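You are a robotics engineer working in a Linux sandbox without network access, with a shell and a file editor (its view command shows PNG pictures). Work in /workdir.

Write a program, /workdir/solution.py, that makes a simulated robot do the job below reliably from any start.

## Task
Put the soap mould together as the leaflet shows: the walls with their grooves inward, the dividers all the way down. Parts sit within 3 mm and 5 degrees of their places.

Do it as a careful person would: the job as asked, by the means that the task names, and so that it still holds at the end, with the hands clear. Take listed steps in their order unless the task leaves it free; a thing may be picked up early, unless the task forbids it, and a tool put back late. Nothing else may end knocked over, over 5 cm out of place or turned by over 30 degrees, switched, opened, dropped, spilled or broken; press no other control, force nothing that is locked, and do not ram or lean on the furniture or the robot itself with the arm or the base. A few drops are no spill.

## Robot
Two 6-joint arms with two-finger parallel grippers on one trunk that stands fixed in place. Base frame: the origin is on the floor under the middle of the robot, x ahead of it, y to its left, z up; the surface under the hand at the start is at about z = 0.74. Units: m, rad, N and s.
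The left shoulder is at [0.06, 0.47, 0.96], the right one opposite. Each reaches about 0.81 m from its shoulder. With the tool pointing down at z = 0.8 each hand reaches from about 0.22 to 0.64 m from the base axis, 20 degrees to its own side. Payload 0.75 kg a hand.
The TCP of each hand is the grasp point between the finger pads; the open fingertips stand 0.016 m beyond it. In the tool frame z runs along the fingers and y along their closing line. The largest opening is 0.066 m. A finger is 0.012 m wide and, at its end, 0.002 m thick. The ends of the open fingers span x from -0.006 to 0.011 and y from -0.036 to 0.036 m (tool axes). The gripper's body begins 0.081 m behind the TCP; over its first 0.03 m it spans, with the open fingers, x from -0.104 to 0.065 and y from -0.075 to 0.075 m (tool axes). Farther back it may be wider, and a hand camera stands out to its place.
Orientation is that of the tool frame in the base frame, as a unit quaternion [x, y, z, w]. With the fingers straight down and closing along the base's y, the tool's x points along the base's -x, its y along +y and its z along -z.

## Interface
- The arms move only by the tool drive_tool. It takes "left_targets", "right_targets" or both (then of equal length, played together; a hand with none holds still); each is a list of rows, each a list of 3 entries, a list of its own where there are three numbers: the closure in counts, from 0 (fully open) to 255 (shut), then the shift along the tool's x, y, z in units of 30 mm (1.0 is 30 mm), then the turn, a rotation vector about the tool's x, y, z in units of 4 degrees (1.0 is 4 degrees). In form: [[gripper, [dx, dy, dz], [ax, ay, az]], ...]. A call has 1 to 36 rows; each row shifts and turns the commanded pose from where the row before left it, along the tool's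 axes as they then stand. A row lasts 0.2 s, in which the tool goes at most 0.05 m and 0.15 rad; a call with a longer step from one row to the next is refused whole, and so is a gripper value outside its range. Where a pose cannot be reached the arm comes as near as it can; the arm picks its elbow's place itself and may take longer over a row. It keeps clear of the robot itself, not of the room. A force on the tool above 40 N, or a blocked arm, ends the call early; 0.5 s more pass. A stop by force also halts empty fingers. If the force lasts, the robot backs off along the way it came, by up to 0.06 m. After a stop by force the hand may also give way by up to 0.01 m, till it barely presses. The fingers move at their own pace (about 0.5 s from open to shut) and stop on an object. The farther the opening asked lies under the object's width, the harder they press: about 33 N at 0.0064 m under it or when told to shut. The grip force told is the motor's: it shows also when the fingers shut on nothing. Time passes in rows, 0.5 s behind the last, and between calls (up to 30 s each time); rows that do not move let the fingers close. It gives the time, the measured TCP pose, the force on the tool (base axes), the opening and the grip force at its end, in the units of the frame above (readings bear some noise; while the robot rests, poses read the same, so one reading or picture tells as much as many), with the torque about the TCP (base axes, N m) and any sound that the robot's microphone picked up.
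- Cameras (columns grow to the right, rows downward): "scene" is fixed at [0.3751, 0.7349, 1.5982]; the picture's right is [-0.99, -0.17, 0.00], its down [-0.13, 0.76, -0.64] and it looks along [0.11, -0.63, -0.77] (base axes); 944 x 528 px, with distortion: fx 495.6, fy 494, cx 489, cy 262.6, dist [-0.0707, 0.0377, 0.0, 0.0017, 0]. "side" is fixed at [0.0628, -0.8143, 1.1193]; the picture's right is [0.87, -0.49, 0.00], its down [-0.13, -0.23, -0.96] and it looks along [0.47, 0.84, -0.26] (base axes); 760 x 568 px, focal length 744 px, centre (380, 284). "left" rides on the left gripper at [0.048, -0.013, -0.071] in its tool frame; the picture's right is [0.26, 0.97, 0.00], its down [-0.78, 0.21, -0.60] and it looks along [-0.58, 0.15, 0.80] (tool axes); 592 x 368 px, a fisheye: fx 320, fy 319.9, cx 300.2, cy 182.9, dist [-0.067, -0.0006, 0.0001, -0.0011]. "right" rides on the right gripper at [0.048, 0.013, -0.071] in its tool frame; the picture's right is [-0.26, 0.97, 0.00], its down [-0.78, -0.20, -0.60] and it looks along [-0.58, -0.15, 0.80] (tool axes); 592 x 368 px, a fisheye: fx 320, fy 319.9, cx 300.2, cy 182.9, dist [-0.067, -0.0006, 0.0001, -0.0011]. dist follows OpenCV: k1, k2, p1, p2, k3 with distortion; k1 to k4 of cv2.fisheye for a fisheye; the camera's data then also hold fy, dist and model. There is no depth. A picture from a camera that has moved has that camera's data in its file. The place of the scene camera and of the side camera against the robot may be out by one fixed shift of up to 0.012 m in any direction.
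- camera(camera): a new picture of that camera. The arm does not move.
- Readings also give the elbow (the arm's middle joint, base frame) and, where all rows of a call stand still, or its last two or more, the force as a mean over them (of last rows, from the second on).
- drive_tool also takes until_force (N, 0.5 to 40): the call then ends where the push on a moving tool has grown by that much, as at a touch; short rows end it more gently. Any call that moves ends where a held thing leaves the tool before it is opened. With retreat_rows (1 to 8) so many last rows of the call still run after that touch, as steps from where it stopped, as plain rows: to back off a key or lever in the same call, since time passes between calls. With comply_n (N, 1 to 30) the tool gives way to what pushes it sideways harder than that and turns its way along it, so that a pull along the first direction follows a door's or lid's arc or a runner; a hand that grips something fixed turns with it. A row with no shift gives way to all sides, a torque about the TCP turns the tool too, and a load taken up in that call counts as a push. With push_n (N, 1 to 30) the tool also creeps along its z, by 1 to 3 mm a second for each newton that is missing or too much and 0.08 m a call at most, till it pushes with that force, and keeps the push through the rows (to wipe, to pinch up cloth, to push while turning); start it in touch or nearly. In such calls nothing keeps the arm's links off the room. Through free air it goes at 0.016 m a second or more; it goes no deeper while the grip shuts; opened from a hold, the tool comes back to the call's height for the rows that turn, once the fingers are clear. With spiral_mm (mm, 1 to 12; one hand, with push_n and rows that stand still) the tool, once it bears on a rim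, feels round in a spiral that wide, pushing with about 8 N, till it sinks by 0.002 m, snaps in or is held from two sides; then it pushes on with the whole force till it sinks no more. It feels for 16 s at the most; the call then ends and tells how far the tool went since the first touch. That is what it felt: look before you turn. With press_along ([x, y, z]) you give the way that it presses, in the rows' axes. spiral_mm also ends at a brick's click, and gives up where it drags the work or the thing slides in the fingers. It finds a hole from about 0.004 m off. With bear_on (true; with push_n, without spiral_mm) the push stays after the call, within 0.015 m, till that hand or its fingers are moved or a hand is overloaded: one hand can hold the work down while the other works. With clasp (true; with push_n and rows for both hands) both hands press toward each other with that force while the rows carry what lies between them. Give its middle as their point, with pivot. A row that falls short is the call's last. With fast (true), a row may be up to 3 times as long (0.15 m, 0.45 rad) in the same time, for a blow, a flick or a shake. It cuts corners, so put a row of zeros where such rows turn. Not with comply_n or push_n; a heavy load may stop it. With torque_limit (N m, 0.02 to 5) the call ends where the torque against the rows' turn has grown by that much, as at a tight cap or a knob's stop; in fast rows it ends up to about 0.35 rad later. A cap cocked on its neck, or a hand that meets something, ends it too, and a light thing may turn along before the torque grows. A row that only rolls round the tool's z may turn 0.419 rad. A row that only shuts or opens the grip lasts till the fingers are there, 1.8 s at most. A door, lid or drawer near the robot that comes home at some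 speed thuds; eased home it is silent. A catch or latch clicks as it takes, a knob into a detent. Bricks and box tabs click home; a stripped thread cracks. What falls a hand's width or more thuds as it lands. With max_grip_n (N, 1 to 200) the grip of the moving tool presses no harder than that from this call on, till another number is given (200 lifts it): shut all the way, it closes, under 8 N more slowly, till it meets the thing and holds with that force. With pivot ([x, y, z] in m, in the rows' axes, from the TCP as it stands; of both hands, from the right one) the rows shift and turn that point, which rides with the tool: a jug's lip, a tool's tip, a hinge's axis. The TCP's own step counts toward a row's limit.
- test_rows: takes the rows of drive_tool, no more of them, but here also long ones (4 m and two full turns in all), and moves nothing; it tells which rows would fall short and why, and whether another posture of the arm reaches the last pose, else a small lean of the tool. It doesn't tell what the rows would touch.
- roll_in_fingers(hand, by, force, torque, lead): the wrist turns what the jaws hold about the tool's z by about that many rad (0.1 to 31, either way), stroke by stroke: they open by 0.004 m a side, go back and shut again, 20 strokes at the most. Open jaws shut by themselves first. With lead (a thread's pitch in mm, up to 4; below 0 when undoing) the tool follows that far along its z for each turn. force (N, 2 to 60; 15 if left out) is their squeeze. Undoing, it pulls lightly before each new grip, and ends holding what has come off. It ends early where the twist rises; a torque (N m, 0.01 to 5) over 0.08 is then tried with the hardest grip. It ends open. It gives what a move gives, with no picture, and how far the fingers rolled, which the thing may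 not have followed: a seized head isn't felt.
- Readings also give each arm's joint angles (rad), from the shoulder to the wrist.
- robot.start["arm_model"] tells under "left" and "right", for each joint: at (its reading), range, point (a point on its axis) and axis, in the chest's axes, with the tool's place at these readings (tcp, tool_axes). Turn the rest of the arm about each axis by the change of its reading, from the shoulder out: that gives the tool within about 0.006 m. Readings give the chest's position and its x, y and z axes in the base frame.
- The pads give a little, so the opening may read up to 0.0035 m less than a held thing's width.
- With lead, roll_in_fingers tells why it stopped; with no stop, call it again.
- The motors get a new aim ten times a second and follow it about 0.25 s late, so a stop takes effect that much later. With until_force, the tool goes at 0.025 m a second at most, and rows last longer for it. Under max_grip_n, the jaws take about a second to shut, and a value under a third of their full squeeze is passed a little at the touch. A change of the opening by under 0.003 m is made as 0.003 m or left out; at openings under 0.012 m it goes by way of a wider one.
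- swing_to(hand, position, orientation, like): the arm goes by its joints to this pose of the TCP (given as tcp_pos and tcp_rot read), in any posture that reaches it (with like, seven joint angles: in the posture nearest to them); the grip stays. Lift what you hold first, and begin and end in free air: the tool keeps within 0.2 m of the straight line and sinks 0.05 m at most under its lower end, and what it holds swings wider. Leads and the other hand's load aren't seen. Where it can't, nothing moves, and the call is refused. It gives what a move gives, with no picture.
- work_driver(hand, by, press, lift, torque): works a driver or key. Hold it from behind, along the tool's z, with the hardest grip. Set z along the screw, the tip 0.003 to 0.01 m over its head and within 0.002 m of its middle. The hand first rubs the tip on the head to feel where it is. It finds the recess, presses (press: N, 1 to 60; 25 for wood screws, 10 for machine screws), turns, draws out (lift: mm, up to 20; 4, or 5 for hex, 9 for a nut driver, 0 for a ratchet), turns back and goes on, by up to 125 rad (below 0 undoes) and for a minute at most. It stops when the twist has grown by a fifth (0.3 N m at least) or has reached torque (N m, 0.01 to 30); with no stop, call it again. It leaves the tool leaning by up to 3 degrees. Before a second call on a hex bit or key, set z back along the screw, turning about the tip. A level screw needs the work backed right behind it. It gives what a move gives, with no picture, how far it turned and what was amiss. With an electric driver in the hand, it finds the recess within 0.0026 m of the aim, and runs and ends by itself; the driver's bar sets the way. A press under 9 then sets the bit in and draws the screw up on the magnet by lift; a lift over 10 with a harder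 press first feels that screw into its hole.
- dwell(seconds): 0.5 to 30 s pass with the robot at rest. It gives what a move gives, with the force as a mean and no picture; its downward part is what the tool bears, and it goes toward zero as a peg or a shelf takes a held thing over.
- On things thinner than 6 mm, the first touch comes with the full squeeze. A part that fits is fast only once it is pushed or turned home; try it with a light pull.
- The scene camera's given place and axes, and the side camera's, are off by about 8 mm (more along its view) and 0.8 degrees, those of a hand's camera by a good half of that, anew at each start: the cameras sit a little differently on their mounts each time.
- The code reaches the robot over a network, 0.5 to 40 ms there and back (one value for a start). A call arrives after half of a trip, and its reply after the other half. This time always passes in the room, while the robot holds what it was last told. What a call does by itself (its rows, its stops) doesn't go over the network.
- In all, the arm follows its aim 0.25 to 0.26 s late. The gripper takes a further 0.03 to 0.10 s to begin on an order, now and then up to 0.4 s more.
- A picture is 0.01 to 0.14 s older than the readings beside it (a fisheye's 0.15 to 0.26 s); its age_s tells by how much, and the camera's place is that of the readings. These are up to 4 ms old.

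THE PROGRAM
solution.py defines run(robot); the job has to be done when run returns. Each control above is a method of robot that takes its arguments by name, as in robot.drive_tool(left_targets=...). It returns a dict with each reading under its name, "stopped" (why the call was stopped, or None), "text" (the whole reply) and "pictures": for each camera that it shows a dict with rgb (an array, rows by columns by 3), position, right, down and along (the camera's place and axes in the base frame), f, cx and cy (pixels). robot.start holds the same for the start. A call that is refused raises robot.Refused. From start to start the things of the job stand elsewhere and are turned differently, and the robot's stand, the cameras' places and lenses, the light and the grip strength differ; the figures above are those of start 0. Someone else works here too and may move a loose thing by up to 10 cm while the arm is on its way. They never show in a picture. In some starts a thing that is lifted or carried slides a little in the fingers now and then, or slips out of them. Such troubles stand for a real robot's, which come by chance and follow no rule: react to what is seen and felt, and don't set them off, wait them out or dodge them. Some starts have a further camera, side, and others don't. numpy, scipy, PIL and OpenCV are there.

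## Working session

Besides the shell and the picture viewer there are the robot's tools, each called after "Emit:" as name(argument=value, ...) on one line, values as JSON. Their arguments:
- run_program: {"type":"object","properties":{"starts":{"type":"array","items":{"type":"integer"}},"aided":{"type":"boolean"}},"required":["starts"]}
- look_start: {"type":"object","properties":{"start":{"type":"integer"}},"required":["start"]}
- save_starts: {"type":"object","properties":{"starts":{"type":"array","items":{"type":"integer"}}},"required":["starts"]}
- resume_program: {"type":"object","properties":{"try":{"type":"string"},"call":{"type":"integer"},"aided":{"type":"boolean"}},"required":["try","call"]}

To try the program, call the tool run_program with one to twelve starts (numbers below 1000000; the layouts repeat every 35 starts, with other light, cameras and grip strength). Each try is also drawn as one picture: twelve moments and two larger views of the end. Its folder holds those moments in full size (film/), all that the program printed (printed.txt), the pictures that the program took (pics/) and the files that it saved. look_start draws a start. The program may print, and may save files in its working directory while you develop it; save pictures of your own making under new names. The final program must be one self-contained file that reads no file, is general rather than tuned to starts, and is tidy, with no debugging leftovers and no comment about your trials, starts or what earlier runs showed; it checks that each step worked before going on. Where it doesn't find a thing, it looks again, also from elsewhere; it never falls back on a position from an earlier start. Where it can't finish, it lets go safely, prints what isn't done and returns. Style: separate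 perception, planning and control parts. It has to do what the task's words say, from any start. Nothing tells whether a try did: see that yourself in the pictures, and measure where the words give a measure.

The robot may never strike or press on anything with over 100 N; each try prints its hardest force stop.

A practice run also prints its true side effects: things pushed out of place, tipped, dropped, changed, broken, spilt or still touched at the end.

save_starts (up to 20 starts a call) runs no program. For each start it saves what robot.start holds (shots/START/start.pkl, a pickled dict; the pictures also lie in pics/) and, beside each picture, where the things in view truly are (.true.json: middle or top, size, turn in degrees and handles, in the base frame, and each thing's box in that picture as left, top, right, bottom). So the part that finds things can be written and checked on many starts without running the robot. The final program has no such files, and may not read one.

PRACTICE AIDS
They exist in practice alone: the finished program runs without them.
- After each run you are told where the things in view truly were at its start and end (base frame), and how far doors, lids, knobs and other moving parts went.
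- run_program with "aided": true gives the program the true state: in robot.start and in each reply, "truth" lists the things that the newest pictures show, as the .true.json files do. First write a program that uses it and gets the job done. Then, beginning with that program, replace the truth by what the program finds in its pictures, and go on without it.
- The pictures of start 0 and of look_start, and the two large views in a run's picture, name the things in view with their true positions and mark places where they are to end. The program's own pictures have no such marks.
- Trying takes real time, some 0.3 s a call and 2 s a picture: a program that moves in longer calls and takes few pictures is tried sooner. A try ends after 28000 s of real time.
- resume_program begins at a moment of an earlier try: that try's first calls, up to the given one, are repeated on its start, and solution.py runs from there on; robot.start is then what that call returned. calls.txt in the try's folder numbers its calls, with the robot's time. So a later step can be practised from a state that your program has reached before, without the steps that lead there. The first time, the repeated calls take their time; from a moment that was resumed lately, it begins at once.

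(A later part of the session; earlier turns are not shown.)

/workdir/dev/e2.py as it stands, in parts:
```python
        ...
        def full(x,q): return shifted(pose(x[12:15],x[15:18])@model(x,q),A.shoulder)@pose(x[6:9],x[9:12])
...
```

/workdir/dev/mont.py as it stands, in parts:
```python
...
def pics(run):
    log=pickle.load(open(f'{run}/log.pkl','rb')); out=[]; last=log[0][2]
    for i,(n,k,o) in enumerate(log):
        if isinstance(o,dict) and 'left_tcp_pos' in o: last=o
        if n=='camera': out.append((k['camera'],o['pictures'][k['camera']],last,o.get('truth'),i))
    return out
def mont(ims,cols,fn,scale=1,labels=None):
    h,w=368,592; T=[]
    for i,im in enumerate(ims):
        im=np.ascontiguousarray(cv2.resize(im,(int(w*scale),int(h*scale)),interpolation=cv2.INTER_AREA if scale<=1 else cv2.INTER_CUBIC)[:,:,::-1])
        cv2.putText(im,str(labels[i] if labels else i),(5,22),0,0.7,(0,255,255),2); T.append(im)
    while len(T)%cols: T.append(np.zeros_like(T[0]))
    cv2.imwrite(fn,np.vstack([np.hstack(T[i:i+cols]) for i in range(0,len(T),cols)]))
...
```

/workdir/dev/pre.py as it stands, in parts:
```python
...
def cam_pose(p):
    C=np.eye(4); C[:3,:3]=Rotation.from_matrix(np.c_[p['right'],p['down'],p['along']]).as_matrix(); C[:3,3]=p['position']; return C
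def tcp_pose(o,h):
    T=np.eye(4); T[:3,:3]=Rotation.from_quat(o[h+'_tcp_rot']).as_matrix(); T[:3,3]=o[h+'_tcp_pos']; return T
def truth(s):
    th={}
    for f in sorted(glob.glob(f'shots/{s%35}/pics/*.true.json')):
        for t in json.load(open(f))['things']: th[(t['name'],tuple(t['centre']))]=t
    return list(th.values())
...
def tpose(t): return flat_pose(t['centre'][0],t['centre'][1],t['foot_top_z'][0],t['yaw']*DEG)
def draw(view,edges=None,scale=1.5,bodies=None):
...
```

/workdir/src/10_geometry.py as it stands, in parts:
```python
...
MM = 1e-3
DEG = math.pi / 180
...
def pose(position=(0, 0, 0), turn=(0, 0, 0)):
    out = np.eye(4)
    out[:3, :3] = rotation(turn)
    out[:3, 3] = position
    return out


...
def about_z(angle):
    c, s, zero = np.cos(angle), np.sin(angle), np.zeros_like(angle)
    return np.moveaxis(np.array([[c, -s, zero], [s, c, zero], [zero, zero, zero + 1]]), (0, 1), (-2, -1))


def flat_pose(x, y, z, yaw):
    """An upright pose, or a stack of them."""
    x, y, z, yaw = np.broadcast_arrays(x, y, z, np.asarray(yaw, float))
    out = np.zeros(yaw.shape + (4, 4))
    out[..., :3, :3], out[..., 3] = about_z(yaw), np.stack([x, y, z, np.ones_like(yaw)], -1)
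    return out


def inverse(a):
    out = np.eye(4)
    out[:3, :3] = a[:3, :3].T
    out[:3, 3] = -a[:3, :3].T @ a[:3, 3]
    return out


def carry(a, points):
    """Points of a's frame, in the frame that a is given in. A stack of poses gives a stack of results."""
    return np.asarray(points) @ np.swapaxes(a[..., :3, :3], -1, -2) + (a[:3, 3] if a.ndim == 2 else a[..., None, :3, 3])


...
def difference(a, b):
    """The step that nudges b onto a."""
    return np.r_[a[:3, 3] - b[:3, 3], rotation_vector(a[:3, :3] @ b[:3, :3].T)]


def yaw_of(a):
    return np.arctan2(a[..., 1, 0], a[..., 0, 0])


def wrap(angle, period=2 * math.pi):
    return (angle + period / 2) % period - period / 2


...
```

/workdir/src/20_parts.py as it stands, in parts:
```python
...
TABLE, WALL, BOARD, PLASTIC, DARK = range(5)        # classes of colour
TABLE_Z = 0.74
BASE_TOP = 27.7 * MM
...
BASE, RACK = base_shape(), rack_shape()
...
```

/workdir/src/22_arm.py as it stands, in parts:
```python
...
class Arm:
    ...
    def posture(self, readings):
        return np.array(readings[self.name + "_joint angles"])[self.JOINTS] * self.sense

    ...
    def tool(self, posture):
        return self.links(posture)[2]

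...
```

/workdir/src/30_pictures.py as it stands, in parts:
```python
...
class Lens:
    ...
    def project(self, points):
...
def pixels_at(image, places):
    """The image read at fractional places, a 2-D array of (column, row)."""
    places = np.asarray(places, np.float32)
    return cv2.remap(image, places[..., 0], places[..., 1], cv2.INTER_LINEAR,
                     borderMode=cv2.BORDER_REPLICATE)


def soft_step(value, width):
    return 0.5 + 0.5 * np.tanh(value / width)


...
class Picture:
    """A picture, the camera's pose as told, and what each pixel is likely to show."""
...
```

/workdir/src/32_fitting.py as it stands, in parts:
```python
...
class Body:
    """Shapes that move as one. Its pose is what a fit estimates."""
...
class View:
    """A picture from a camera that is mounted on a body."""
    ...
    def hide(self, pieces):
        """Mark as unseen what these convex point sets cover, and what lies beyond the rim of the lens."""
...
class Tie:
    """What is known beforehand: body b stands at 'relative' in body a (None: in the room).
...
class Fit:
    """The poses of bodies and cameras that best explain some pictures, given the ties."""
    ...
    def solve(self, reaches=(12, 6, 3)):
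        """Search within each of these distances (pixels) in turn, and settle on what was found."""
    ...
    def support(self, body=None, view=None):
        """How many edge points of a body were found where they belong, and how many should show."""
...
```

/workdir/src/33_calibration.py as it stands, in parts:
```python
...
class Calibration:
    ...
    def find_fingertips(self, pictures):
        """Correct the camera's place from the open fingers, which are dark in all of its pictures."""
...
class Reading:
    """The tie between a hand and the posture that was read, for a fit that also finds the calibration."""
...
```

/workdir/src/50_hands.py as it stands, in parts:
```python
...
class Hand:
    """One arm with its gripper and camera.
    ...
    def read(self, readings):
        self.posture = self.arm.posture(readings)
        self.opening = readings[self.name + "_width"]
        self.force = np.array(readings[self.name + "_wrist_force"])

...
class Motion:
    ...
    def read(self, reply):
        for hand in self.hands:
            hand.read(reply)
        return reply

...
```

```bash
cd /workdir; cat src/50_hands.py dev/pre.py dev/rec.py dev/x6.py dev/mont.py
```

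```text
# ============================================================================
# Control: moving the hands
# ============================================================================

class Trouble(Exception):
    """A step did not turn out as planned; the job looks round again and goes on from what it finds."""


class Hand:
    """One arm with its gripper and camera.

    The joints stick, so each rests short of its aim by a lag that depends on the way it last moved.
    The hand learns these lags and adds them to its aims."""

    LAGS = np.array([[-3, -36, 3, -2, -9, -5], [3, 8, 11, 3, 0, 4]]) * 1e-3     # moving down, moving up

    def __init__(self, name, start):
        self.name, self.arm = name, Arm(name, start)
        tool = pose(start[name + "_tcp_pos"], Rotation.from_quat(start[name + "_tcp_rot"]).as_rotvec())
        self.calibration = Calibration(self.arm, inverse(tool) @ camera_pose(start["pictures"][name]))
        self.read(start)
        self.aim = self.arm.solve(tool)
        self.lags = self.LAGS.copy()
        self.closure = 0
        self.load = None                # the thing that it holds
        self.correction = np.zeros(6)   # from the calibrated pose to the one last seen in a picture

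    def read(self, readings):
        self.posture = self.arm.posture(readings)
        self.opening = readings[self.name + "_width"]
        self.force = np.array(readings[self.name + "_wrist_force"])

    @property
    def tool(self):
        return nudged(self.calibration.tool(self.posture), self.correction)

    def posture_for(self, tool):
        return self.calibration.posture(nudged(tool, -self.correction))

    def line_to(self, tool, step):
        """The postures along a straight line to this pose."""
        start = self.tool
        way = difference(tool, start)
        count = max(1, math.ceil(max(np.linalg.norm(way[:3]), 0.3 * np.linalg.norm(way[3:])) / step))
        path = np.array([self.posture_for(halfway(start, tool, k / count)) for k in range(1, count + 1)])
        if np.isnan(path).any() or (path < self.arm.low).any() or (path > self.arm.high).any():
            raise Trouble(f"the {self.name} hand cannot reach along a line")
        return path

    def aims_along(self, path):
        """The aims that take the joints through these postures, after one that only takes up the lags."""
        lag, last, aims = self.aim - self.posture, self.posture, []
        self.runs = np.zeros(6)
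        for posture in path:
            step = posture - last
            self.runs = np.where(step * self.runs < 0, 0, self.runs) + step
            lag = np.where(np.abs(self.runs) > 1e-3, np.where(self.runs > 0, self.lags[1], self.lags[0]), lag)
            if not aims:
                aims.append(self.aim + 0.8 * (last + lag - self.aim))
            aims.append(np.clip(posture + lag, self.arm.low + 0.005, self.arm.high - 0.005))
            last = posture
        return aims

    def learn_lags(self):
        """After a free move: note the lag of each joint that has surely come to slide."""
        miss = self.aim - self.posture - np.where(self.runs > 0, self.lags[1], self.lags[0])
        slid = np.abs(self.runs) > 0.008 + np.maximum(miss * np.sign(self.runs), 0)
        for row, way in zip(self.lags, (self.runs < 0, self.runs > 0)):
            row += np.where(slid & way, 0.7 * miss, 0)

    def row(self, start, end):
        step = inverse(self.arm.tool(start)) @ self.arm.tool(end)
        return [self.closure, (step[:3, 3] / 0.03).tolist(), (rotation_vector(step[:3, :3]) / (4 * DEG)).tolist()]

    def rows_needed(self, start, end):
        way = difference(self.arm.tool(end), self.arm.tool(start))
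        return max(1, math.ceil(max(np.linalg.norm(way[:3]) / 0.044, np.linalg.norm(way[3:]) / 0.135)))


class Motion:
    """Sends the hands' moves to the robot."""

    MOST_ROWS = 36

    def __init__(self, robot):
        self.robot = robot
        self.hands = [Hand(name, robot.start) for name in ("left", "right")]

    def other(self, hand):
        return self.hands[hand is self.hands[0]]

    def read(self, reply):
        for hand in self.hands:
            hand.read(reply)
        return reply

    def drive(self, aims, **options):
        """Take each of these hands through its list of aims; the lists are equally long."""
        ways = {hand: [hand.aim] for hand in aims}
        for ahead in zip(*aims.values()):
            count = max(hand.rows_needed(ways[hand][-1], aim) for hand, aim in zip(aims, ahead))
            for way, aim in zip(ways.values(), ahead):
                way.extend(np.linspace(way[-1], aim, count + 1)[1:])
        for first in range(0, len(next(iter(ways.values()))) - 1, self.MOST_ROWS):
            parts = {hand: way[first:first + self.MOST_ROWS + 1] for hand, way in ways.items()}
            rows = {hand.name + "_targets": [hand.row(a, b) for a, b in zip(part, part[1:])]
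                    for hand, part in parts.items()}
            reply = self.read(self.robot.drive_tool(**rows, **options))
            for hand, part in parts.items():
                hand.aim = hand.posture + hand.LAGS.mean(0) if reply["stopped"] else part[-1]
            if reply["stopped"]:
                raise Trouble(f"a move was stopped: {reply['stopped']}")

    def follow(self, paths, free=True):
        """Move each of these hands through its postures; 'free' tells that nothing will hold them back."""
        self.drive({hand: hand.aims_along(path) for hand, path in paths.items()})
        if free:
            for hand in paths:
                hand.learn_lags()

    def straight(self, hand, tool, step=10 * MM, free=True):
        self.follow({hand: hand.line_to(tool, step)}, free)

    def set_fingers(self, hands, opening):
        """Open the fingers this far; 0 shuts them on what lies between them."""
        closure = int(round(255 * (1 - opening / FULL_OPENING)))
        if any(hand.closure != closure for hand in hands):
            for hand in hands:
                hand.closure = closure
            self.drive({hand: [hand.aim] * 3 for hand in hands})
import sys,pickle,json,glob,time; sys.path.insert(0,'dev')
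for f in sorted(glob.glob('src/*.py')): exec(compile(open(f).read(),f,'exec'))
from mont import pics,mont
np.set_printoptions(precision=3,suppress=True,linewidth=200)
def cam_pose(p):
    C=np.eye(4); C[:3,:3]=Rotation.from_matrix(np.c_[p['right'],p['down'],p['along']]).as_matrix(); C[:3,3]=p['position']; return C
def tcp_pose(o,h):
    T=np.eye(4); T[:3,:3]=Rotation.from_quat(o[h+'_tcp_rot']).as_matrix(); T[:3,3]=o[h+'_tcp_pos']; return T
def truth(s):
    th={}
    for f in sorted(glob.glob(f'shots/{s%35}/pics/*.true.json')):
        for t in json.load(open(f))['things']: th[(t['name'],tuple(t['centre']))]=t
    return list(th.values())
KIND={'soap mould base':BASE,'long side wall':SIDE_WALL,'short end wall':END_WALL,'long divider':LONG_DIVIDER,'short divider':SHORT_DIVIDER,'divider rack':RACK}
def tpose(t): return flat_pose(t['centre'][0],t['centre'][1],t['foot_top_z'][0],t['yaw']*DEG)
def draw(view,edges=None,scale=1.5,bodies=None):
    im=cv2.resize(view.picture.rgb.astype(np.uint8),None,fx=scale,fy=scale,interpolation=cv2.INTER_CUBIC)
    b=cv2.resize(view.picture.blind,im.shape[1::-1])>0; im[b]=im[b]//2+np.array([0,0,70],np.uint8)
    if edges is not None and len(edges):
        miss,sure=edges.misses(1.0); uv=view.project(edges.world())
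        for p,m,s in zip(uv,miss,sure):
            cv2.circle(im,tuple(np.rint(((p+.5)*scale-.5)*16).astype(int)),16,(0,0,255) if s>.4 and abs(m)<1.2 else (255,0,255),-1,cv2.LINE_AA,4)
    return im


# ---- development harness ----
import pickle as _pickle, traceback as _tb
np.set_printoptions(precision=4, suppress=True, linewidth=200)
class Rec:
    def __init__(s, robot):
        s.r=robot; s.log=[('start',{},robot.start)]; s.Refused=robot.Refused; s.start=robot.start
    def __getattr__(s,n):
        def f(**k):
            o=getattr(s.r,n)(**k); s.log.append((n,k,o)); return o
        return f
    def save(s): _pickle.dump(s.log,open('log.pkl','wb'))
def sweep(side):
    return [pointing_down((x,side*y,z),side*yaw*DEG,tilt*DEG) for x,y,z,yaw,tilt in ((0.30,0.30,1.06,0,12),(0.36,0.44,1.06,50,5),(0.42,0.56,1.06,-90,-5),(0.42,0.39,1.06,-90,0),(0.38,0.22,1.05,-90,12))]
def sight_pose(hand,target,azimuth,elevation,distance,roll):
    lens=LENS[hand.name]; ray=lens.rays(np.array([lens.centre[0],0.24*lens.height]))
    right=unit(np.cross([0,1,0],ray)); cam=np.c_[right,np.cross(ray,right),ray]
    look=np.array([math.cos(azimuth)*math.cos(elevation),math.sin(azimuth)*math.cos(elevation),-math.sin(elevation)]); r=unit(np.cross(UP,look))
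    W=np.c_[r,np.cross(look,r),look]@about_z(roll); C=np.eye(4); C[:3,:3]=W@cam.T; C[:3,3]=target-distance*look
    return C@inverse(hand.calibration.mount)
def run(robot):
    global LENS
    r=Rec(robot); f=open('notes.txt','w')
    try:
        LENS={h:Lens(robot.start['pictures'][h]) for h in ('left','right')}
        M=Motion(r); b=[t for t in robot.start['truth'] if 'base' in t['name']][0]; c=np.array(b['centre'])
        def go(paths):
            n=max(int(np.abs(q-h.posture).max()/0.1)+1 for h,q in paths.items())
            M.follow({h:np.linspace(h.posture,q,n+1)[1:] for h,q in paths.items()})
            for h,q in paths.items(): print(h.name,np.round(q,2),np.round((h.aim-h.posture)*1000),np.sign(h.runs),np.round(difference(h.tool,h.arm.tool(q))[:3]*1000,1),file=f)
        for k in range(5):
            go({h:h.posture_for(sweep(h.arm.side)[k]) for h in M.hands})
            for h in M.hands: r.camera(camera=h.name)
        home={h:h.posture_for(sweep(h.arm.side)[0]) for h in M.hands}
        for h in M.hands:
            go(home); s=h.arm.side; d=c-h.arm.shoulder; az=math.atan2(d[1],d[0])
            for a,e,D,roll in ((35,55,.3,0),(-30,50,.3,0),(0,62,.3,-100),):
                T=sight_pose(h,c,az+s*a*DEG,e*DEG,D,s*roll*DEG); q=h.posture_for(T); print('ease',h.arm.ease(q),T[:3,3],file=f)
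                if h.arm.ease(q)>0.05: go({h:q}); r.camera(camera=h.name)
        go(home); r.camera(camera='scene')
    finally: r.save()
import sys,pickle,cv2,numpy as np
def pics(run):
    log=pickle.load(open(f'{run}/log.pkl','rb')); out=[]; last=log[0][2]
    for i,(n,k,o) in enumerate(log):
        if isinstance(o,dict) and 'left_tcp_pos' in o: last=o
        if n=='camera': out.append((k['camera'],o['pictures'][k['camera']],last,o.get('truth'),i))
    return out
def mont(ims,cols,fn,scale=1,labels=None):
    h,w=368,592; T=[]
    for i,im in enumerate(ims):
        im=np.ascontiguousarray(cv2.resize(im,(int(w*scale),int(h*scale)),interpolation=cv2.INTER_AREA if scale<=1 else cv2.INTER_CUBIC)[:,:,::-1])
        cv2.putText(im,str(labels[i] if labels else i),(5,22),0,0.7,(0,255,255),2); T.append(im)
    while len(T)%cols: T.append(np.zeros_like(T[0]))
    cv2.imwrite(fn,np.vstack([np.hstack(T[i:i+cols]) for i in range(0,len(T),cols)]))
if __name__=='__main__':
    P=pics(sys.argv[1]); idx=eval(sys.argv[2]) if len(sys.argv)>2 else range(len(P)); idx=[i for i in idx if i<len(P)]
    mont([P[i][1]['rgb'] for i in idx],int(sys.argv[3]) if len(sys.argv)>3 else 3,'v/m.png',float(sys.argv[4]) if len(sys.argv)>4 else 1,idx); print(len(P))
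```

```bash
cd /workdir; cat runs/008_start46/notes.txt; python3 dev/mont.py runs/008_start46 "range(17)" 4 0.8
```

```text
left [-0.71 -0.32  1.88  0.14  1.43 -0.72] [ 1. -3.  0.  9. -1. -4.] [ 1. -1.  1.  1. -1.  1.] [-3.6  2.4  6.2]
right [ 0.71 -0.32  1.88 -0.14  1.43  0.72] [  0. -14.   3.  -8.  -1.   4.] [-1. -1.  1. -1. -1. -1.] [-2.1 -1.5  4. ]
left [-0.15 -0.22  1.77  0.07  1.55 -1.02] [ -4.  13. -12.  11.   9. -14.] [ 1.  1. -1. -1.  1. -1.] [-1.8 -0.8 -3.2]
right [ 0.15 -0.22  1.77 -0.07  1.55  1.02] [  8.  13. -12. -15.   5.  16.] [-1.  1. -1.  1.  1.  1.] [-2.7  0.7 -3.5]
left [0.19 0.02 1.5  0.09 1.6  1.76] [ -7.   5. -12.  18.   8.  -7.] [ 1.  1. -1.  1.  1.  1.] [ 0.3 -0.5 -4. ]
right [-0.19  0.02  1.5  -0.09  1.6  -1.76] [ 11.   4. -11. -20.   5.   8.] [-1.  1. -1. -1.  1. -1.] [ 0.5  0.7 -3.9]
left [-0.22  0.03  1.49 -0.    1.62  1.35] [-16.   5.  -1.   9.  -1. -16.] [-1.  1. -1. -1.  1. -1.] [1.1 4.3 2.1]
right [ 0.23  0.03  1.49  0.    1.62 -1.35] [ 15.   7. -10.  -8.   4.  18.] [ 1.  1. -1.  1.  1.  1.] [ 1.  -4.7  0.3]
left [-0.58  0.07  1.48 -0.18  1.47  1.  ] [ -5.   8.   3.   1. -15. -10.] [-1.  1.  1. -1. -1. -1.] [-3.2  0.5 -0.2]
right [ 0.58  0.07  1.48  0.18  1.47 -1.  ] [10. 11. -3. -3. -5. 10.] [ 1.  1. -1.  1. -1.  1.] [ 0.7 -0.1  3.7]
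left [-0.71 -0.32  1.88  0.14  1.43 -0.72] [ -9.  -7.   5.  12.  -2. -15.] [-1. -1.  1.  1. -1. -1.] [ 1.9 -0.   2.4]
right [ 0.71 -0.32  1.88 -0.14  1.43  0.72] [  9. -14.   3. -12.   4.  14.] [ 1. -1.  1. -1. -1.  1.] [0.6 0.2 1.3]
ease 0.26572473767930077 [ 0.3883 -0.0251  0.954 ]
left [-1.05  0.79  0.72  0.19  1.44 -0.52] [ -2.  -3.  17.   3. -16.   2.] [-1.  1. -1.  1.  1.  1.] [-1.6 -1.3  0.6]
ease 0.6021053416722976 [0.4697 0.0668 0.9441]
left [-0.7   0.62  1.08 -0.25  1.18  1.03] [  3. -33.  10.  -3.  -9.   7.] [ 1. -1.  1. -1. -1.  1.] [ -2.9  -2.6 -12.6]
ease 0.7320901356784558 [0.4407 0.0413 0.9535]
left [-0.7   0.49  1.36 -0.57  0.89 -0.95] [  2. -32.  12.  -0. -11.  -3.] [ 1. -1.  1. -1. -1. -1.] [-0.4 -0.9 -2.2]
left [-0.71 -0.32  1.88  0.14  1.43 -0.72] [ -3. -11.   8.  10.   6.   4.] [-1. -1.  1.  1.  1.  1.] [-0.5 -1.   4.9]
right [ 0.71 -0.32  1.88 -0.14  1.43  0.72] [  4.  17. -13.  -6.  12.   6.] [-1.  1. -1.  1.  1.  1.] [-1.2  1.5  1.3]
ease 0.771696945567991 [ 0.3862 -0.0692  0.9556]
right [ 0.96  0.45  1.31 -0.21  1.2   0.6 ] [ -0.  14. -17.  -2.  -2.  -9.] [ 1.  1. -1. -1. -1. -1.] [-3.6  0.   0.4]
ease 0.8777745414735167 [ 0.4563 -0.1695  0.9457]
right [ 0.56  0.34  1.53  0.28  1.02 -1.11] [ -2. -28.   4.   1.  -2.  -5.] [-1. -1.  1.  1. -1. -1.] [-3.5  3.5 -6.2]
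ease 0.6986265104465198 [ 0.4309 -0.1424  0.9544]
right [0.55 0.25 1.74 0.65 0.8  0.8 ] [  2. -30.   5.  -9.  -6.  13.] [-1. -1.  1.  1. -1.  1.] [-0.6  0.6 -1.7]
left [-0.71 -0.32  1.88  0.14  1.43 -0.72] [-2. 15. -6.  6.  3. -8.] [ 1.  1. -1. -1.  1. -1.] [-3.   3.2 -1.3]
right [ 0.71 -0.32  1.88 -0.14  1.43  0.72] [ 10. -10.  -1. -14.  10.   7.] [ 1. -1.  1. -1.  1. -1.] [-1.4 -1.8  3.3]
17
```

View /workdir/v/m.png

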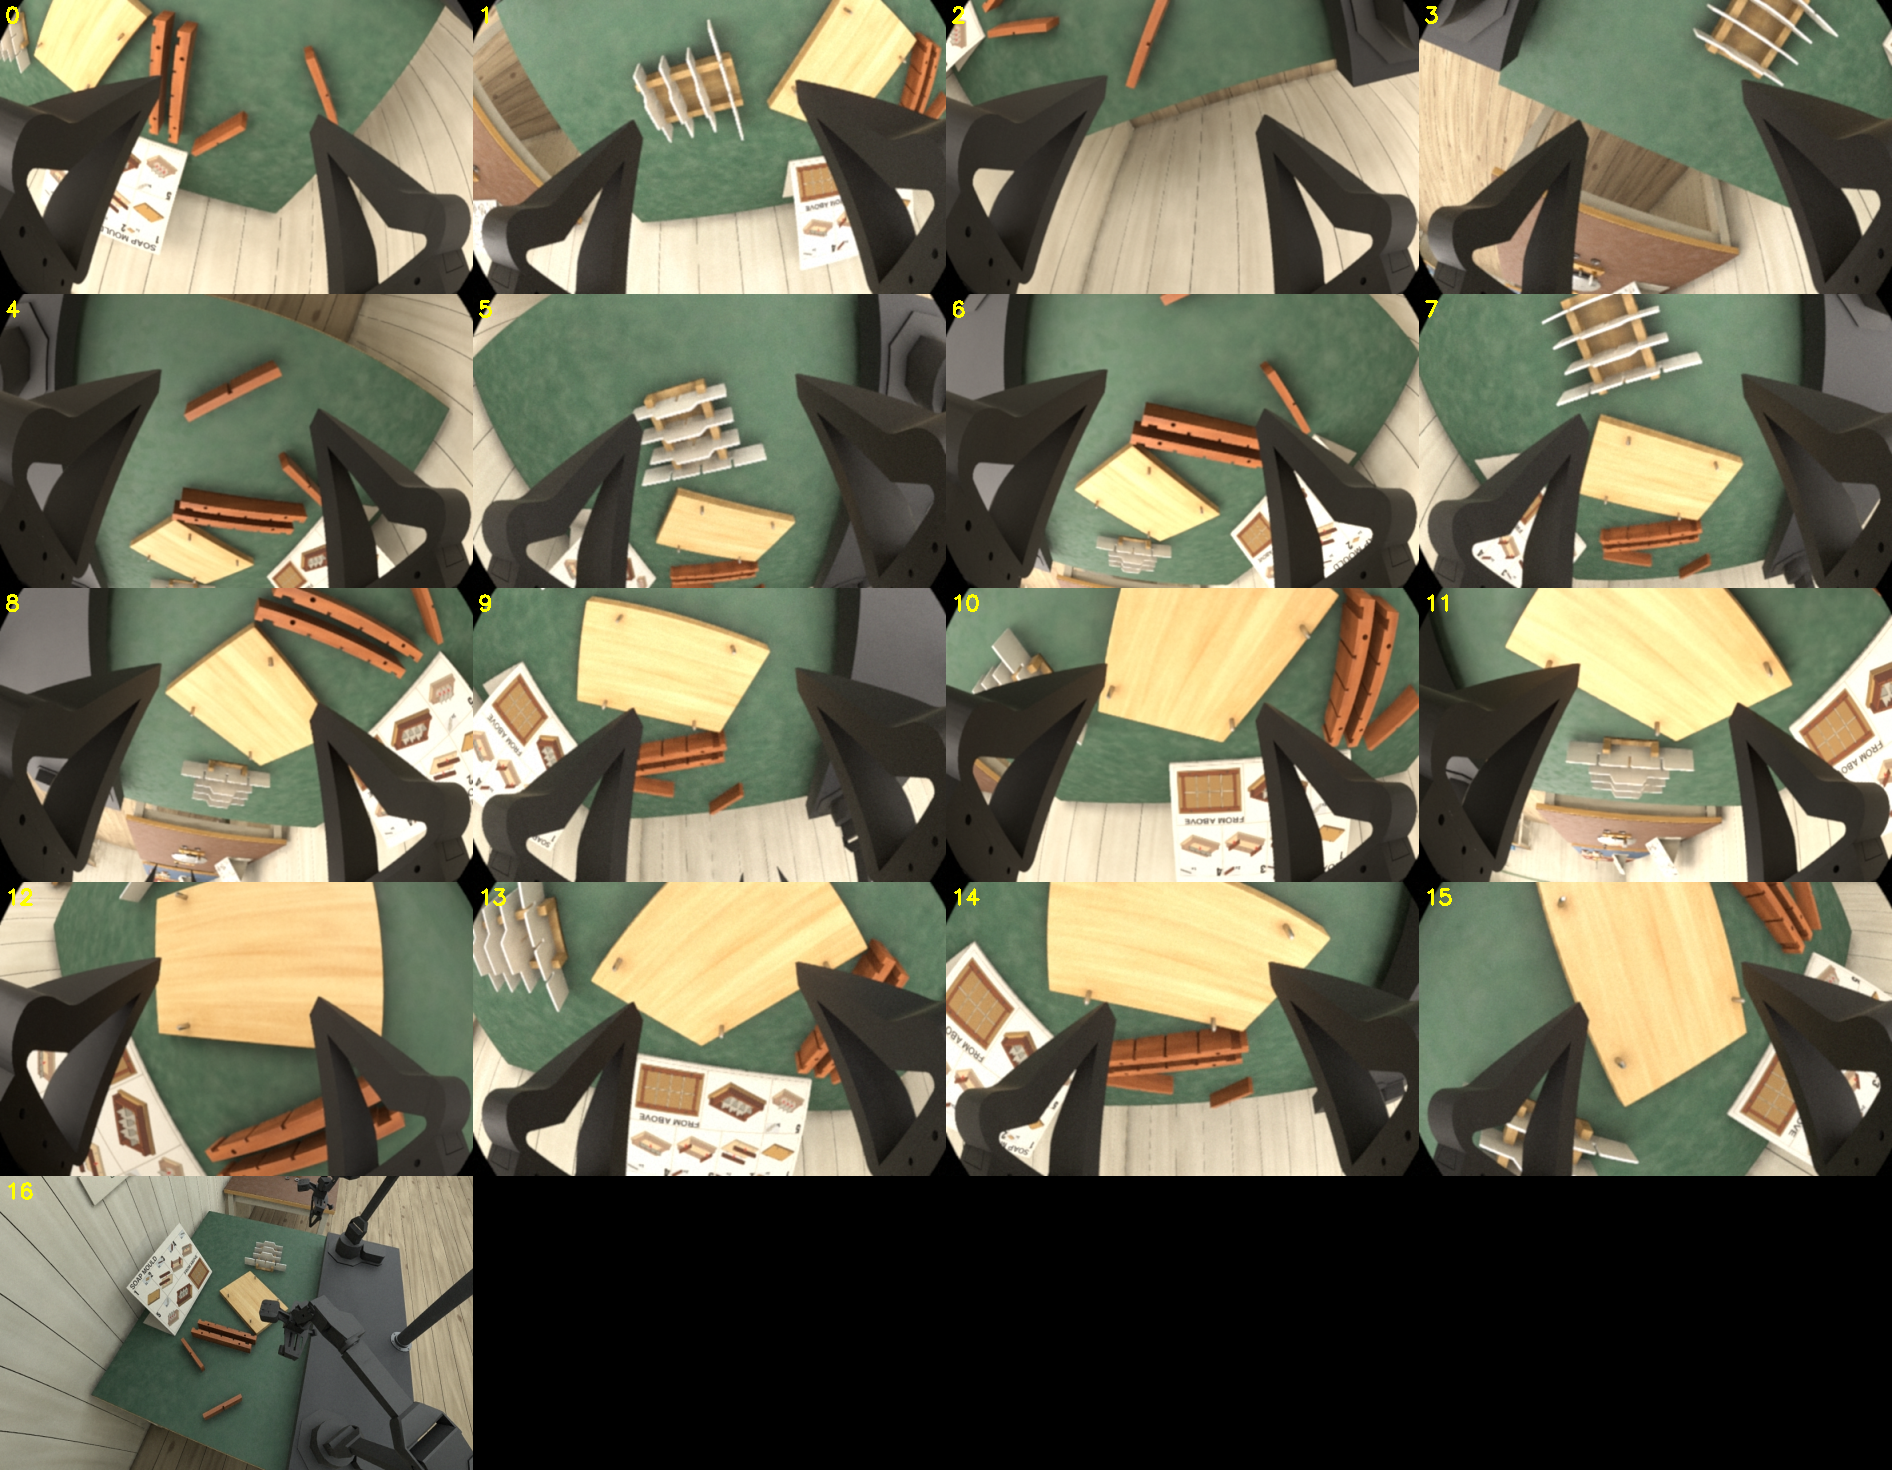

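```bash
cd /workdir; cat > src/34_finding.py <<'EOF'
# ============================================================================
# Perception: finding things on the table
# ============================================================================

class Ground:
    """A grid over the table top; maps on it are indexed [x, y]."""

    STEP = 4 * MM
    ORIGIN = np.array([0.10, -0.70])
    SHAPE = (240, 351)
    POINTS = ORIGIN + STEP * np.moveaxis(np.indices(SHAPE), 0, -1)

    @classmethod
    def cells(cls, points):
        index = np.rint((points[..., :2] - cls.ORIGIN) / cls.STEP).astype(int)
        return np.clip(index[..., 0], 0, cls.SHAPE[0] - 1), np.clip(index[..., 1], 0, cls.SHAPE[1] - 1)

    @classmethod
    def outline(cls, points, margin=0.0):
        """The cells under the convex hull of these points."""
        out = np.zeros(cls.SHAPE, np.uint8)
        corners = np.int32(np.rint((points[:, 1::-1] - cls.ORIGIN[::-1]) / cls.STEP * 16))
        cv2.fillConvexPoly(out, cv2.convexHull(corners), 1, shift=4)
        return grown(out, margin) > 0

    @classmethod
    def seen_at(cls, view, height):
        """The colours that a view shows on a level plane, and how far each cell can be trusted."""
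        points = carry(inverse(view.camera), np.dstack([cls.POINTS, np.full(cls.SHAPE, TABLE_Z + height)]))
        picture, distance = view.picture, np.linalg.norm(points, axis=2)
        places = picture.lens.project(points)
        colours = np.dstack([pixels_at(picture.colours[..., :3], places), pixels_at(picture.colours[..., 3:], places)])
        shown = picture.lens.inside(places, 1) & (points[..., 2] > 0.3 * distance) & (pixels_at(picture.blind, places) == 0)
        return colours, shown * np.minimum(0.45 / distance, 1.0) ** 3


def grown(chart, margin):
    size = 2 * round(margin / Ground.STEP) + 1
    return cv2.dilate(chart, cv2.getStructuringElement(cv2.MORPH_ELLIPSE, (size, size)))


def evidence(views, colours, heights, doubt=0.15):
    """A map from -1 (bare table) to 1 (something of these colours stands here, up to these heights)."""
    total, weight = np.zeros(Ground.SHAPE), np.full(Ground.SHAPE, doubt)
    for view in views:
        shown, trust = zip(*(Ground.seen_at(view, height) for height in heights))
        shown, trust = np.array(shown), np.array(trust)
        hidden = shown[..., DARK] + (trust == 0)
        wanted = np.maximum(shown[..., colours].sum(-1), hidden).min(0)
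        bare = (shown[..., TABLE] * (trust > 0)).max(0)
        trust = trust.max(0) * np.clip(1 - hidden.max(0), 0, 1) + 2 * trust.max(0) * bare * (len(views) > 1)
        total += trust * (np.minimum(wanted, 1) * 1.3 - 0.3 - 0.7 * bare)
        weight += trust
    return np.float32(total / weight)


def rectangles(chart, length, width, count):
    """The best places for a rectangle with high values inside and low ones round it: (score, pose on the table)."""
    rim, yaws = 14 * MM, np.arange(0, 180, 3) * DEG
    size = math.ceil(math.hypot(length / 2 + rim, width / 2 + rim) / Ground.STEP)
    offsets = (np.moveaxis(np.indices((2 * size + 1,) * 2), 0, -1) - size) * Ground.STEP
    scores = []
    for yaw in yaws:
        along, across = np.moveaxis(np.abs(offsets @ about_z(yaw)[:2, :2]), -1, 0)
        beyond = np.maximum(along - length / 2, across - width / 2)
        inside = soft_step(-beyond, Ground.STEP / 2) * (beyond > -3 * rim)
        outside = soft_step(beyond, Ground.STEP / 2) * (beyond < rim) * np.where(across < width / 2, max(1, 0.4 * length / width), 1)
        kernel = inside / inside.sum() - 0.5 * outside / outside.sum()
        scores.append(cv2.filter2D(chart, -1, np.float32(kernel), borderType=cv2.BORDER_CONSTANT))
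    scores, found = np.array(scores), []
    for _ in range(count):
        turn, row, column = np.unravel_index(scores.argmax(), scores.shape)
        found.append((scores.max(), flat_pose(*Ground.POINTS[row, column], TABLE_Z, yaws[turn])))
        near = np.linalg.norm(Ground.POINTS - Ground.POINTS[row, column], axis=2) < 25 * MM
        scores[(np.abs(wrap(yaws - yaws[turn], math.pi)) < 20 * DEG)[:, None, None] & near] = -np.inf
    return found
EOF
cat > dev/s1.py <<'EOF'
exec(open('dev/pre.py').read())
import os
def load(run):
    log=pickle.load(open(f'{run}/log.pkl','rb')); start=log[0][2]
    hands={n:Hand(n,start) for n in ('left','right')}
    views=[]
    for cam,p,last,tr,i in pics(run):
        if cam not in hands: continue
        for h in hands.values(): h.read(last)
        h=hands[cam]; pic=Picture(cam,p,cast=getattr(h,'cast',None)); h.cast=pic.cast
        v=View(pic,Body(h.tool),h.calibration.mount); v.hand=h; v.posture=h.posture.copy()
        v.postures={x:(x.posture.copy(),x.opening) for x in hands.values()}
        views.append(v)
    for h in hands.values():
        ok=h.calibration.find_fingertips([v.picture for v in views if v.hand is h])
        if not ok: print('no fingertips',h.name)
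    for v in views: v.mount=v.hand.calibration.mount; mask(v)
    return start,hands,views
def mask(v):
    pieces=[]
    for h,(q,w) in v.postures.items():
        links,body,blades=h.calibration.pieces(q,w); pieces+=blades+([] if h is v.hand else body)+links
    v.hide(pieces)
if __name__=='__main__':
  for run in sorted(glob.glob('runs/008*')):
    s=int(run.split('start')[1]); start,hands,views=load(run)
    b=[t for t in truth(s) if 'base' in t['name']][0]; B=tpose(b); print(run,B[:2,3],b['yaw'])
    t0=time.time(); ims=[]
    for k,v in enumerate(views):
        E=evidence([v],[BOARD],[BASE_TOP]); sc,P=rectangles(E,BASE.length,BASE.thickness,1)[0]
        print(k,v.hand.name[0],'%.2f'%sc,np.round((P[:2,3]-B[:2,3])*1000),np.round(wrap(yaw_of(P)-yaw_of(B),math.pi)/DEG),end=' | ')
    print(time.time()-t0)
EOF
python3 dev/s1.py
```

```text
runs/008_start46 [ 0.49  -0.053] -33.0
0 l 0.48 [-54.  57.] 0.0 | 1 r 0.54 [ 14. -15.] -3.0 | 2 l 0.11 [-58. 317.] -3.0 | 3 r 0.18 [ -74. -287.] 33.0 | 4 l 0.56 [-38.  25.] 0.0 | 5 r 0.75 [ 22. -55.] -3.0 | 6 l 0.70 [-38.  25.] 0.0 | 7 r 0.77 [ 18. -27.] -3.0 | 8 l 0.79 [-26.  25.] -3.0 | 9 r 1.00 [  6. -15.] -3.0 | 10 l 0.73 [-10.  25.] -3.0 | 11 l 0.66 [-14.  25.] -3.0 | 12 l 0.71 [-10.   9.] -3.0 | 13 r 0.81 [ 2. 13.] -3.0 | 14 r 0.84 [ 6. -3.] -3.0 | 15 r 0.76 [-2. -3.] -6.0 | 4.982151508331299
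runs/008_start48 [0.528 0.011] -39.0
0 l 0.59 [-32.  17.] -3.0 | 1 r 0.48 [ -4. -15.] 0.0 | 2 l 0.11 [-236.  333.] 15.0 | 3 r 0.13 [ 132. -455.] -6.0 | 4 l 0.61 [-44.  21.] -3.0 | 5 r 0.69 [-16. -63.] 3.0 | 6 l 0.83 [-36.   1.] -3.0 | 7 r 0.77 [ -4. -23.] 0.0 | 8 l 0.90 [-24.  -7.] -3.0 | 9 r 0.88 [  0. -11.] 0.0 | 10 l 0.76 [0. 9.] -6.0 | 11 l 0.77 [-4.  5.] -6.0 | 12 l 0.73 [-4.  5.] -3.0 | 13 r 0.81 [ 4. 13.] 0.0 | 14 r 0.81 [12.  1.] 3.0 | 15 r 0.78 [ 4. -3.] 0.0 | 4.780201435089111
runs/008_start52 [ 0.525 -0.055] 33.0
0 l 0.40 [-5. 23.] 0.0 | 1 r 0.53 [-33.  19.] 6.0 | 2 l 0.12 [-69. 299.] -72.0 | 3 r 0.19 [ -65. -253.] -30.0 | 4 l 0.50 [-49.  -9.] -3.0 | 5 r 0.65 [-33. -17.] 3.0 | 6 l 0.62 [-29. -29.] 0.0 | 7 r 0.73 [-21.   7.] 3.0 | 8 l 0.64 [-41. -29.] 0.0 | 9 r 0.85 [-13.  19.] 3.0 | 10 l 0.73 [ -1. -17.] -3.0 | 11 l 0.68 [ 3. -1.] 0.0 | 12 r 0.69 [-9. 15.] 3.0 | 13 r 0.70 [15. 19.] 3.0 | 14 r 0.70 [7. 3.] 0.0 | 4.77078914642334
runs/008_start59 [0.44  0.051] -174.0
0 l 0.41 [88. 13.] -6.0 | 1 r 0.38 [ 84. -39.] -3.0 | 2 l 0.11 [328. 429.] -33.0 | 3 r 0.11 [-124. -383.] 18.0 | 4 l 0.63 [-44.  61.] -6.0 | 5 r 0.47 [  4. -23.] -6.0 | 6 l 0.53 [-16.  21.] -6.0 | 7 r 0.66 [  0. -15.] -3.0 | 8 l 0.60 [4. 1.] -6.0 | 9 r 0.81 [ -8. -27.] -3.0 | 10 l 0.69 [  4. -23.] -6.0 | 11 l 0.54 [12.  1.] -6.0 | 12 l 0.67 [8. 9.] -3.0 | 13 r 0.62 [-16. -15.] 0.0 | 14 r 0.55 [ -8. -19.] -3.0 | 15 r 0.61 [-24. -15.] 0.0 | 4.957814693450928
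runs/008_start64 [ 0.445 -0.006] 13.0
0 l 0.36 [-41. -14.] 5.0 | 1 r 0.51 [ 11. -14.] 5.0 | 2 l 0.11 [299. 550.] 26.0 | 3 r 0.14 [ -25. -694.] -13.0 | 4 l 0.46 [-5. 30.] -1.0 | 5 r 0.50 [ -5. -54.] 2.0 | 6 l 0.44 [-5.  6.] 2.0 | 7 r 0.43 [  7. -26.] 2.0 | 8 l 0.71 [-13.   2.] 2.0 | 9 r 0.48 [  7. -10.] 2.0 | 10 l 0.70 [-21.  -6.] 2.0 | 11 l 0.63 [-1. -2.] 2.0 | 12 l 0.66 [-13.  -2.] 2.0 | 13 r 0.68 [ 7. 10.] 2.0 | 14 r 0.69 [ 7. -6.] 2.0 | 15 r 0.53 [ -1. -10.] 2.0 | 4.949378252029419
runs/008_start68 [ 0.587 -0.04 ] 155.0
0 l 0.42 [-15. -16.] 1.0 | 1 r 0.43 [  1. -28.] -2.0 | 2 l 0.12 [-263.  364.] 1.0 | 3 r 0.13 [-139. -240.] 73.0 | 4 l 0.31 [17. -4.] -2.0 | 5 r 0.42 [ -7. -56.] 1.0 | 6 l 0.31 [  9. -16.] 1.0 | 7 r 0.40 [ -3. -28.] 1.0 | 8 l 0.59 [-3. -4.] 1.0 | 9 r 0.75 [ -3. -24.] -2.0 | 10 l 0.66 [ 13. -16.] 4.0 | 11 r 0.57 [5. 4.] -2.0 | 12 r 0.63 [ 1. -4.] 1.0 | 13 r 0.55 [-7. -4.] -2.0 | 4.360572814941406
```

```bash
cd /workdir; cat > dev/s2.py <<'EOF'
exec(open('dev/s1.py').read().split("if __name__")[0])
ON_TABLE=[0.05,0.05,0.3*MM,0.05*DEG,0.05*DEG,0.5]
def calibrate(hands,views,verbose=True):
    good=[]
    for v in views:
        sc,P=rectangles(evidence([v],[BOARD],[BASE_TOP]),BASE.length,BASE.thickness,1)[0]
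        if sc<0.4: continue
        b=Body(P,[(BASE,np.eye(4))]); 
        f=Fit([v],[b],[Tie(None,b,P,ON_TABLE),Tie(None,v.body,v.body.pose,[6*MM]*3+[3*DEG]*3)]).solve((24,12,6,3))
        n,m=f.support()
        if verbose: print(views.index(v),'%d/%d'%(n,m),end=' ')
        if n>0.6*m and n>40: good.append((n,v,b))
    good.sort(key=lambda g:-g[0])
    base=Body(good[0][2].pose,[(BASE,np.eye(4))])
    for _,v,b in good:
        P=b.pose if abs(wrap(yaw_of(b.pose)-yaw_of(base.pose)))<math.pi/2 else b.pose@pose(turn=(0,0,math.pi))
        v.body.pose=base.pose@inverse(P)@v.body.pose
    cals=[h.calibration for h in hands.values()]
    def joint(vs,bodies,reaches):
        return Fit(vs,bodies,cals+[Tie(None,b,flat_pose(*b.pose[:2,3],TABLE_Z,yaw_of(b.pose)),ON_TABLE) for b in bodies]+[Reading(v.hand.calibration,v.posture,v.body) for v in vs]).solve(reaches)
    f=joint([v for _,v,_ in good],[base],(6,3))
    if verbose: print('\n first',f.support())
    for v in views: v.body.pose=v.hand.calibration.tool(v.posture); mask(v)
    f=joint(views,[base],(12,6,3))
    if verbose: print(' all',[f.support(view=v) for v in views])
    return base,joint
if __name__=='__main__':
  for run in sorted(glob.glob('runs/008*')):
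    s=int(run.split('start')[1]); start,hands,views=load(run)
    b=[t for t in truth(s) if 'base' in t['name']][0]; B=tpose(b); print(run)
    t0=time.time(); base,joint=calibrate(hands,views)
    print(' base err',(base.pose[:3,3]-B[:3,3])*1000,wrap(yaw_of(base.pose)-yaw_of(B),math.pi)/DEG,time.time()-t0)
    for h in hands.values(): print('  ',h.name,h.calibration.offsets[:6]/DEG,h.calibration.offsets[6:12]*1000,h.calibration.offsets[12:]/DEG)
    E=evidence(views,[WALL],[6*MM,40*MM]); E2=evidence(views,[BOARD,PLASTIC],[4*MM,24*MM])
    pickle.dump((hands,views,base),open(run+'/cal.pkl','wb'))
    cv2.imwrite(f'v/ev{s}.png',np.uint8((np.hstack([E,E2])[::-1,::-1]+1)*127))
  cv2.imwrite('v/m.png',np.vstack([np.hstack([cv2.imread(f'v/ev{s}.png') for s in ss]) for ss in ((46,48),(52,59),(64,68))]))
EOF
python3 dev/s2.py
```

```text
runs/008_start46
0 84/95 1 109/120 4 119/135 5 143/162 6 151/164 7 155/160 8 173/185 9 218/218 10 121/121 11 144/165 12 134/134 13 162/172 14 176/177 15 188/209 
 first (2062, 2222)
 all [(80, 95), (114, 122), (0, 0), (0, 0), (121, 137), (144, 162), (152, 166), (151, 158), (174, 185), (220, 220), (120, 120), (146, 166), (133, 134), (154, 175), (176, 177), (181, 209)]
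 base err [ 5.453 -7.361 -0.044] -0.9208497746156625 6.7941460609436035
   left [-0.546  0.55  -0.842  0.021 -2.843 -2.629] [-1.853  0.83   3.122  0.933 -1.028 -1.255] [ 0.007  0.202 -0.047]
   right [-1.348  0.211 -1.207  0.723  2.488 -3.792] [ 1.853 -0.83  -1.173  0.399  1.151 -1.383] [ 0.637 -0.419 -0.068]
runs/008_start48
0 85/85 1 86/86 4 138/147 5 142/146 6 179/183 7 159/169 8 207/209 9 183/183 10 124/124 11 141/141 12 118/118 13 165/172 14 177/179 15 207/209 
 first (1999, 2111)
 all [(84, 86), (83, 85), (0, 0), (0, 0), (138, 147), (144, 145), (162, 184), (125, 170), (171, 174), (179, 182), (124, 124), (141, 141), (115, 117), (161, 171), (172, 177), (203, 207)]
 base err [ 1.121 -3.266  0.008] -0.4840554539281017 7.291878700256348
   left [-0.256  0.712 -1.458  0.108 -0.353 -3.705] [-0.97   3.233  0.837  1.971 -3.209 -0.819] [-0.208  0.328 -0.066]
   right [-0.724  0.627 -2.551  0.886  3.741  0.184] [ 0.969 -3.233 -1.188  0.952  0.42  -0.451] [ 0.031 -0.302  0.003]
runs/008_start52
1 85/86 4 95/118 5 156/157 6 167/170 7 181/184 8 169/169 9 219/220 10 176/177 11 208/222 12 126/126 13 175/176 14 119/119 
 first (1806, 1920)
 all [(65, 65), (82, 85), (0, 0), (0, 0), (97, 118), (157, 158), (119, 174), (183, 186), (166, 169), (217, 220), (172, 174), (203, 220), (124, 125), (173, 177), (118, 118)]
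 base err [-7.584  0.647  0.065] 0.284558536770105 7.20049786567688
   left [-1.617 -0.351 -2.178  4.104  3.486 -5.124] [-0.772  4.326 -4.873 -0.177 -3.267  3.838] [-0.392 -0.82  -0.091]
   right [ 0.847  0.457 -0.818 -1.261  2.069  3.918] [ 0.764 -4.318  1.992  1.043  0.969 -1.155] [ 0.345 -0.31   0.07 ]
runs/008_start59
0 65/98 4 104/134 5 94/129 6 126/150 7 125/158 8 180/219 9 183/188 10 120/120 11 113/148 12 217/218 13 111/111 14 112/128 15 129/143 
 first (1496, 1902)
 all [(53, 62), (61, 66), (0, 0), (0, 0), (107, 133), (96, 130), (80, 149), (127, 159), (179, 217), (177, 187), (49, 119), (92, 149), (189, 217), (106, 110), (107, 125), (128, 143)]
 base err [-9.986  1.07   0.086] 0.8573421183845924 7.3359291553497314
   left [ 0.275 -0.562 -1.446 -1.566  3.65  -4.636] [ 1.633  8.973 -3.405  2.384 -2.491  0.515] [ 0.451 -0.266 -0.082]
   right [ 1.412  0.35  -1.594 -0.334 -0.516 -1.379] [-1.626 -8.972 -0.4    1.396  2.32  -1.536] [-0.17  -0.415 -0.025]
runs/008_start64
1 92/92 4 110/137 5 134/152 6 136/150 7 137/148 8 199/199 9 174/195 10 122/122 11 144/147 12 151/220 13 125/125 14 175/175 15 131/154 
 first (1769, 2016)
 all [(54, 67), (92, 92), (0, 0), (0, 0), (113, 135), (126, 152), (110, 152), (114, 144), (180, 197), (173, 194), (121, 133), (146, 147), (160, 218), (125, 125), (174, 176), (122, 154)]
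 base err [-7.229 -4.076 -0.021] 0.6019692464080546 7.090003252029419
   left [-1.074  1.135 -2.321  1.373  1.297  0.208] [-1.127  7.014 -0.498 -0.551 -5.068 -0.891] [-0.748 -0.564  0.004]
   right [-0.098  0.054 -0.736  1.343  1.718  0.41 ] [ 1.134 -7.021  1.428  1.663  0.705 -1.128] [-0.433  0.23   0.007]
runs/008_start68
0 91/102 1 100/118 5 122/142 8 172/179 9 179/180 10 132/134 11 116/119 12 123/124 13 137/208 
 first (1149, 1305)
 all [(86, 102), (98, 117), (0, 0), (10, 10), (98, 110), (118, 142), (139, 142), (94, 128), (174, 178), (179, 179), (132, 135), (115, 118), (125, 126), (130, 211)]
 base err [ 0.335 -3.475 -0.107] -0.021771719075429345 5.827364206314087
   left [-0.591  1.253 -2.288  2.611  2.627  1.14 ] [-1.171  2.925  4.14  -0.173  2.615 -2.465] [0.151 0.785 0.02 ]
   right [-0.599  0.265 -0.916  1.166  1.089 -2.13 ] [ 1.182 -2.897  0.613  2.42   0.785 -1.763] [ 0.288 -0.021 -0.038]
```

View /workdir/v/m.png

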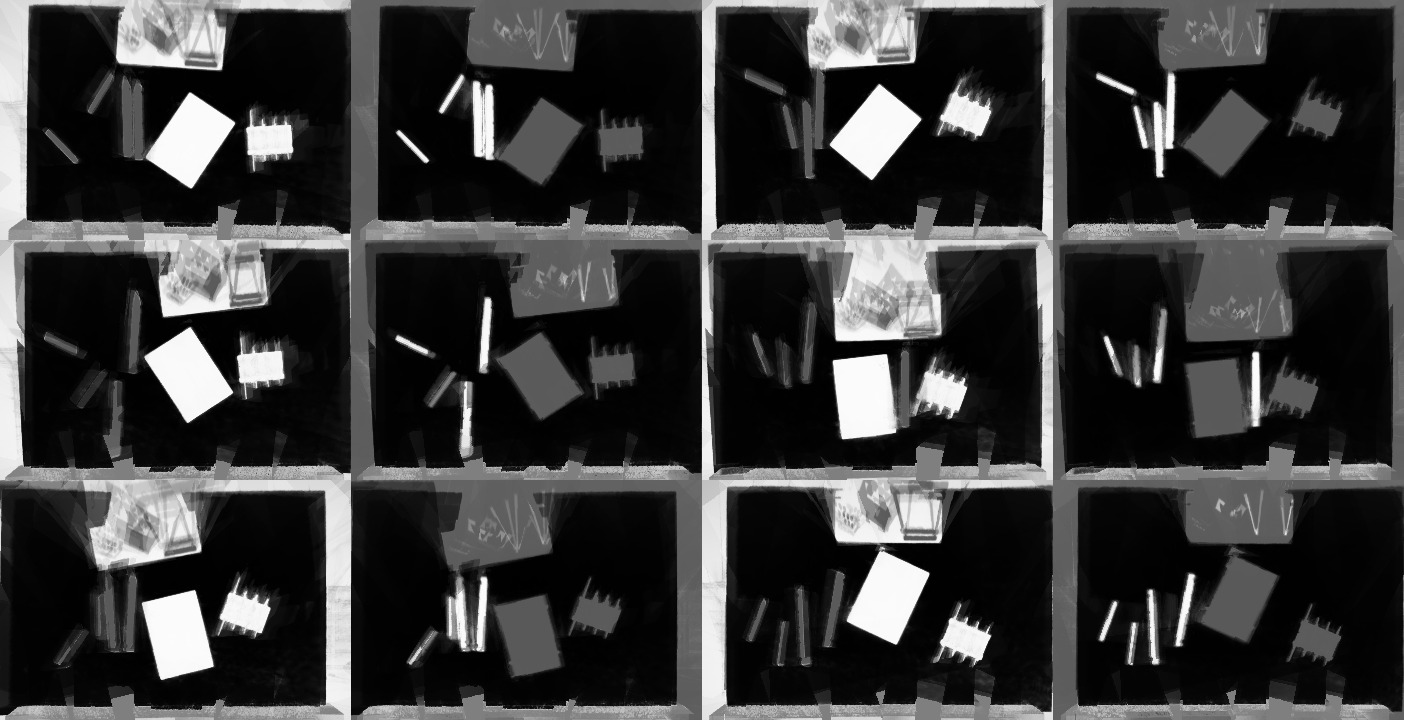

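```bash
cd /workdir; cat > dev/s3.py <<'EOF'
exec(open('dev/s2.py').read().split("if __name__")[0])
for s in (59,64):
    run=f'runs/008_start{s}'; hands,views,base=pickle.load(open(run+'/cal.pkl','rb'))
    P=[p for p in pics(run) if p[0] in hands]
    for k,(v,p) in enumerate(zip(views,P)):
        T=tcp_pose(p[2],p[0]); m=inverse(T)@cam_pose(p[1]); m0=inverse(tcp_pose(P[k%2 if k<10 else (0 if p[0]=='left' else 1)][2],p[0]))@cam_pose(P[0 if p[0]=='left' else 1][1])
        d=difference(v.body.pose,v.hand.calibration.tool(v.posture)); e=difference(m,m0)
        print(k,p[0][0],'age %.2f'%p[1].get('age_s',-1),'res',d[:3]*1000,d[3:]/DEG,' moved',e[:3]*1000,e[3:]/DEG)
    f=Fit(views,[base],[Tie(None,base,base.pose,[1e-5]*6)]).solve((3,))
    mont([draw(v,e,1.0) for v,e in list(zip(views,f.edges))[4:]],3,f'v/m{s}.png',1.0,list(range(4,16)))
EOF
python3 dev/s3.py
```

```text
Traceback (most recent call last):
  File "/workdir/dev/s3.py", line 1, in <module>
    exec(open('dev/s2.py').read().split("if __name__")[0])
    ~~~~^^^^^^^^^^^^^^^^^^^^^^^^^^^^^^^^^^^^^^^^^^^^^^^^^^
  File "<string>", line 1
    exec(open('dev/s1.py').read().split("
                                        ^
SyntaxError: unterminated string literal (detected at line 1)
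```

View /workdir/v/m59.png

```text
The path /workdir/v/m59.png does not exist. Please provide a valid path.
```

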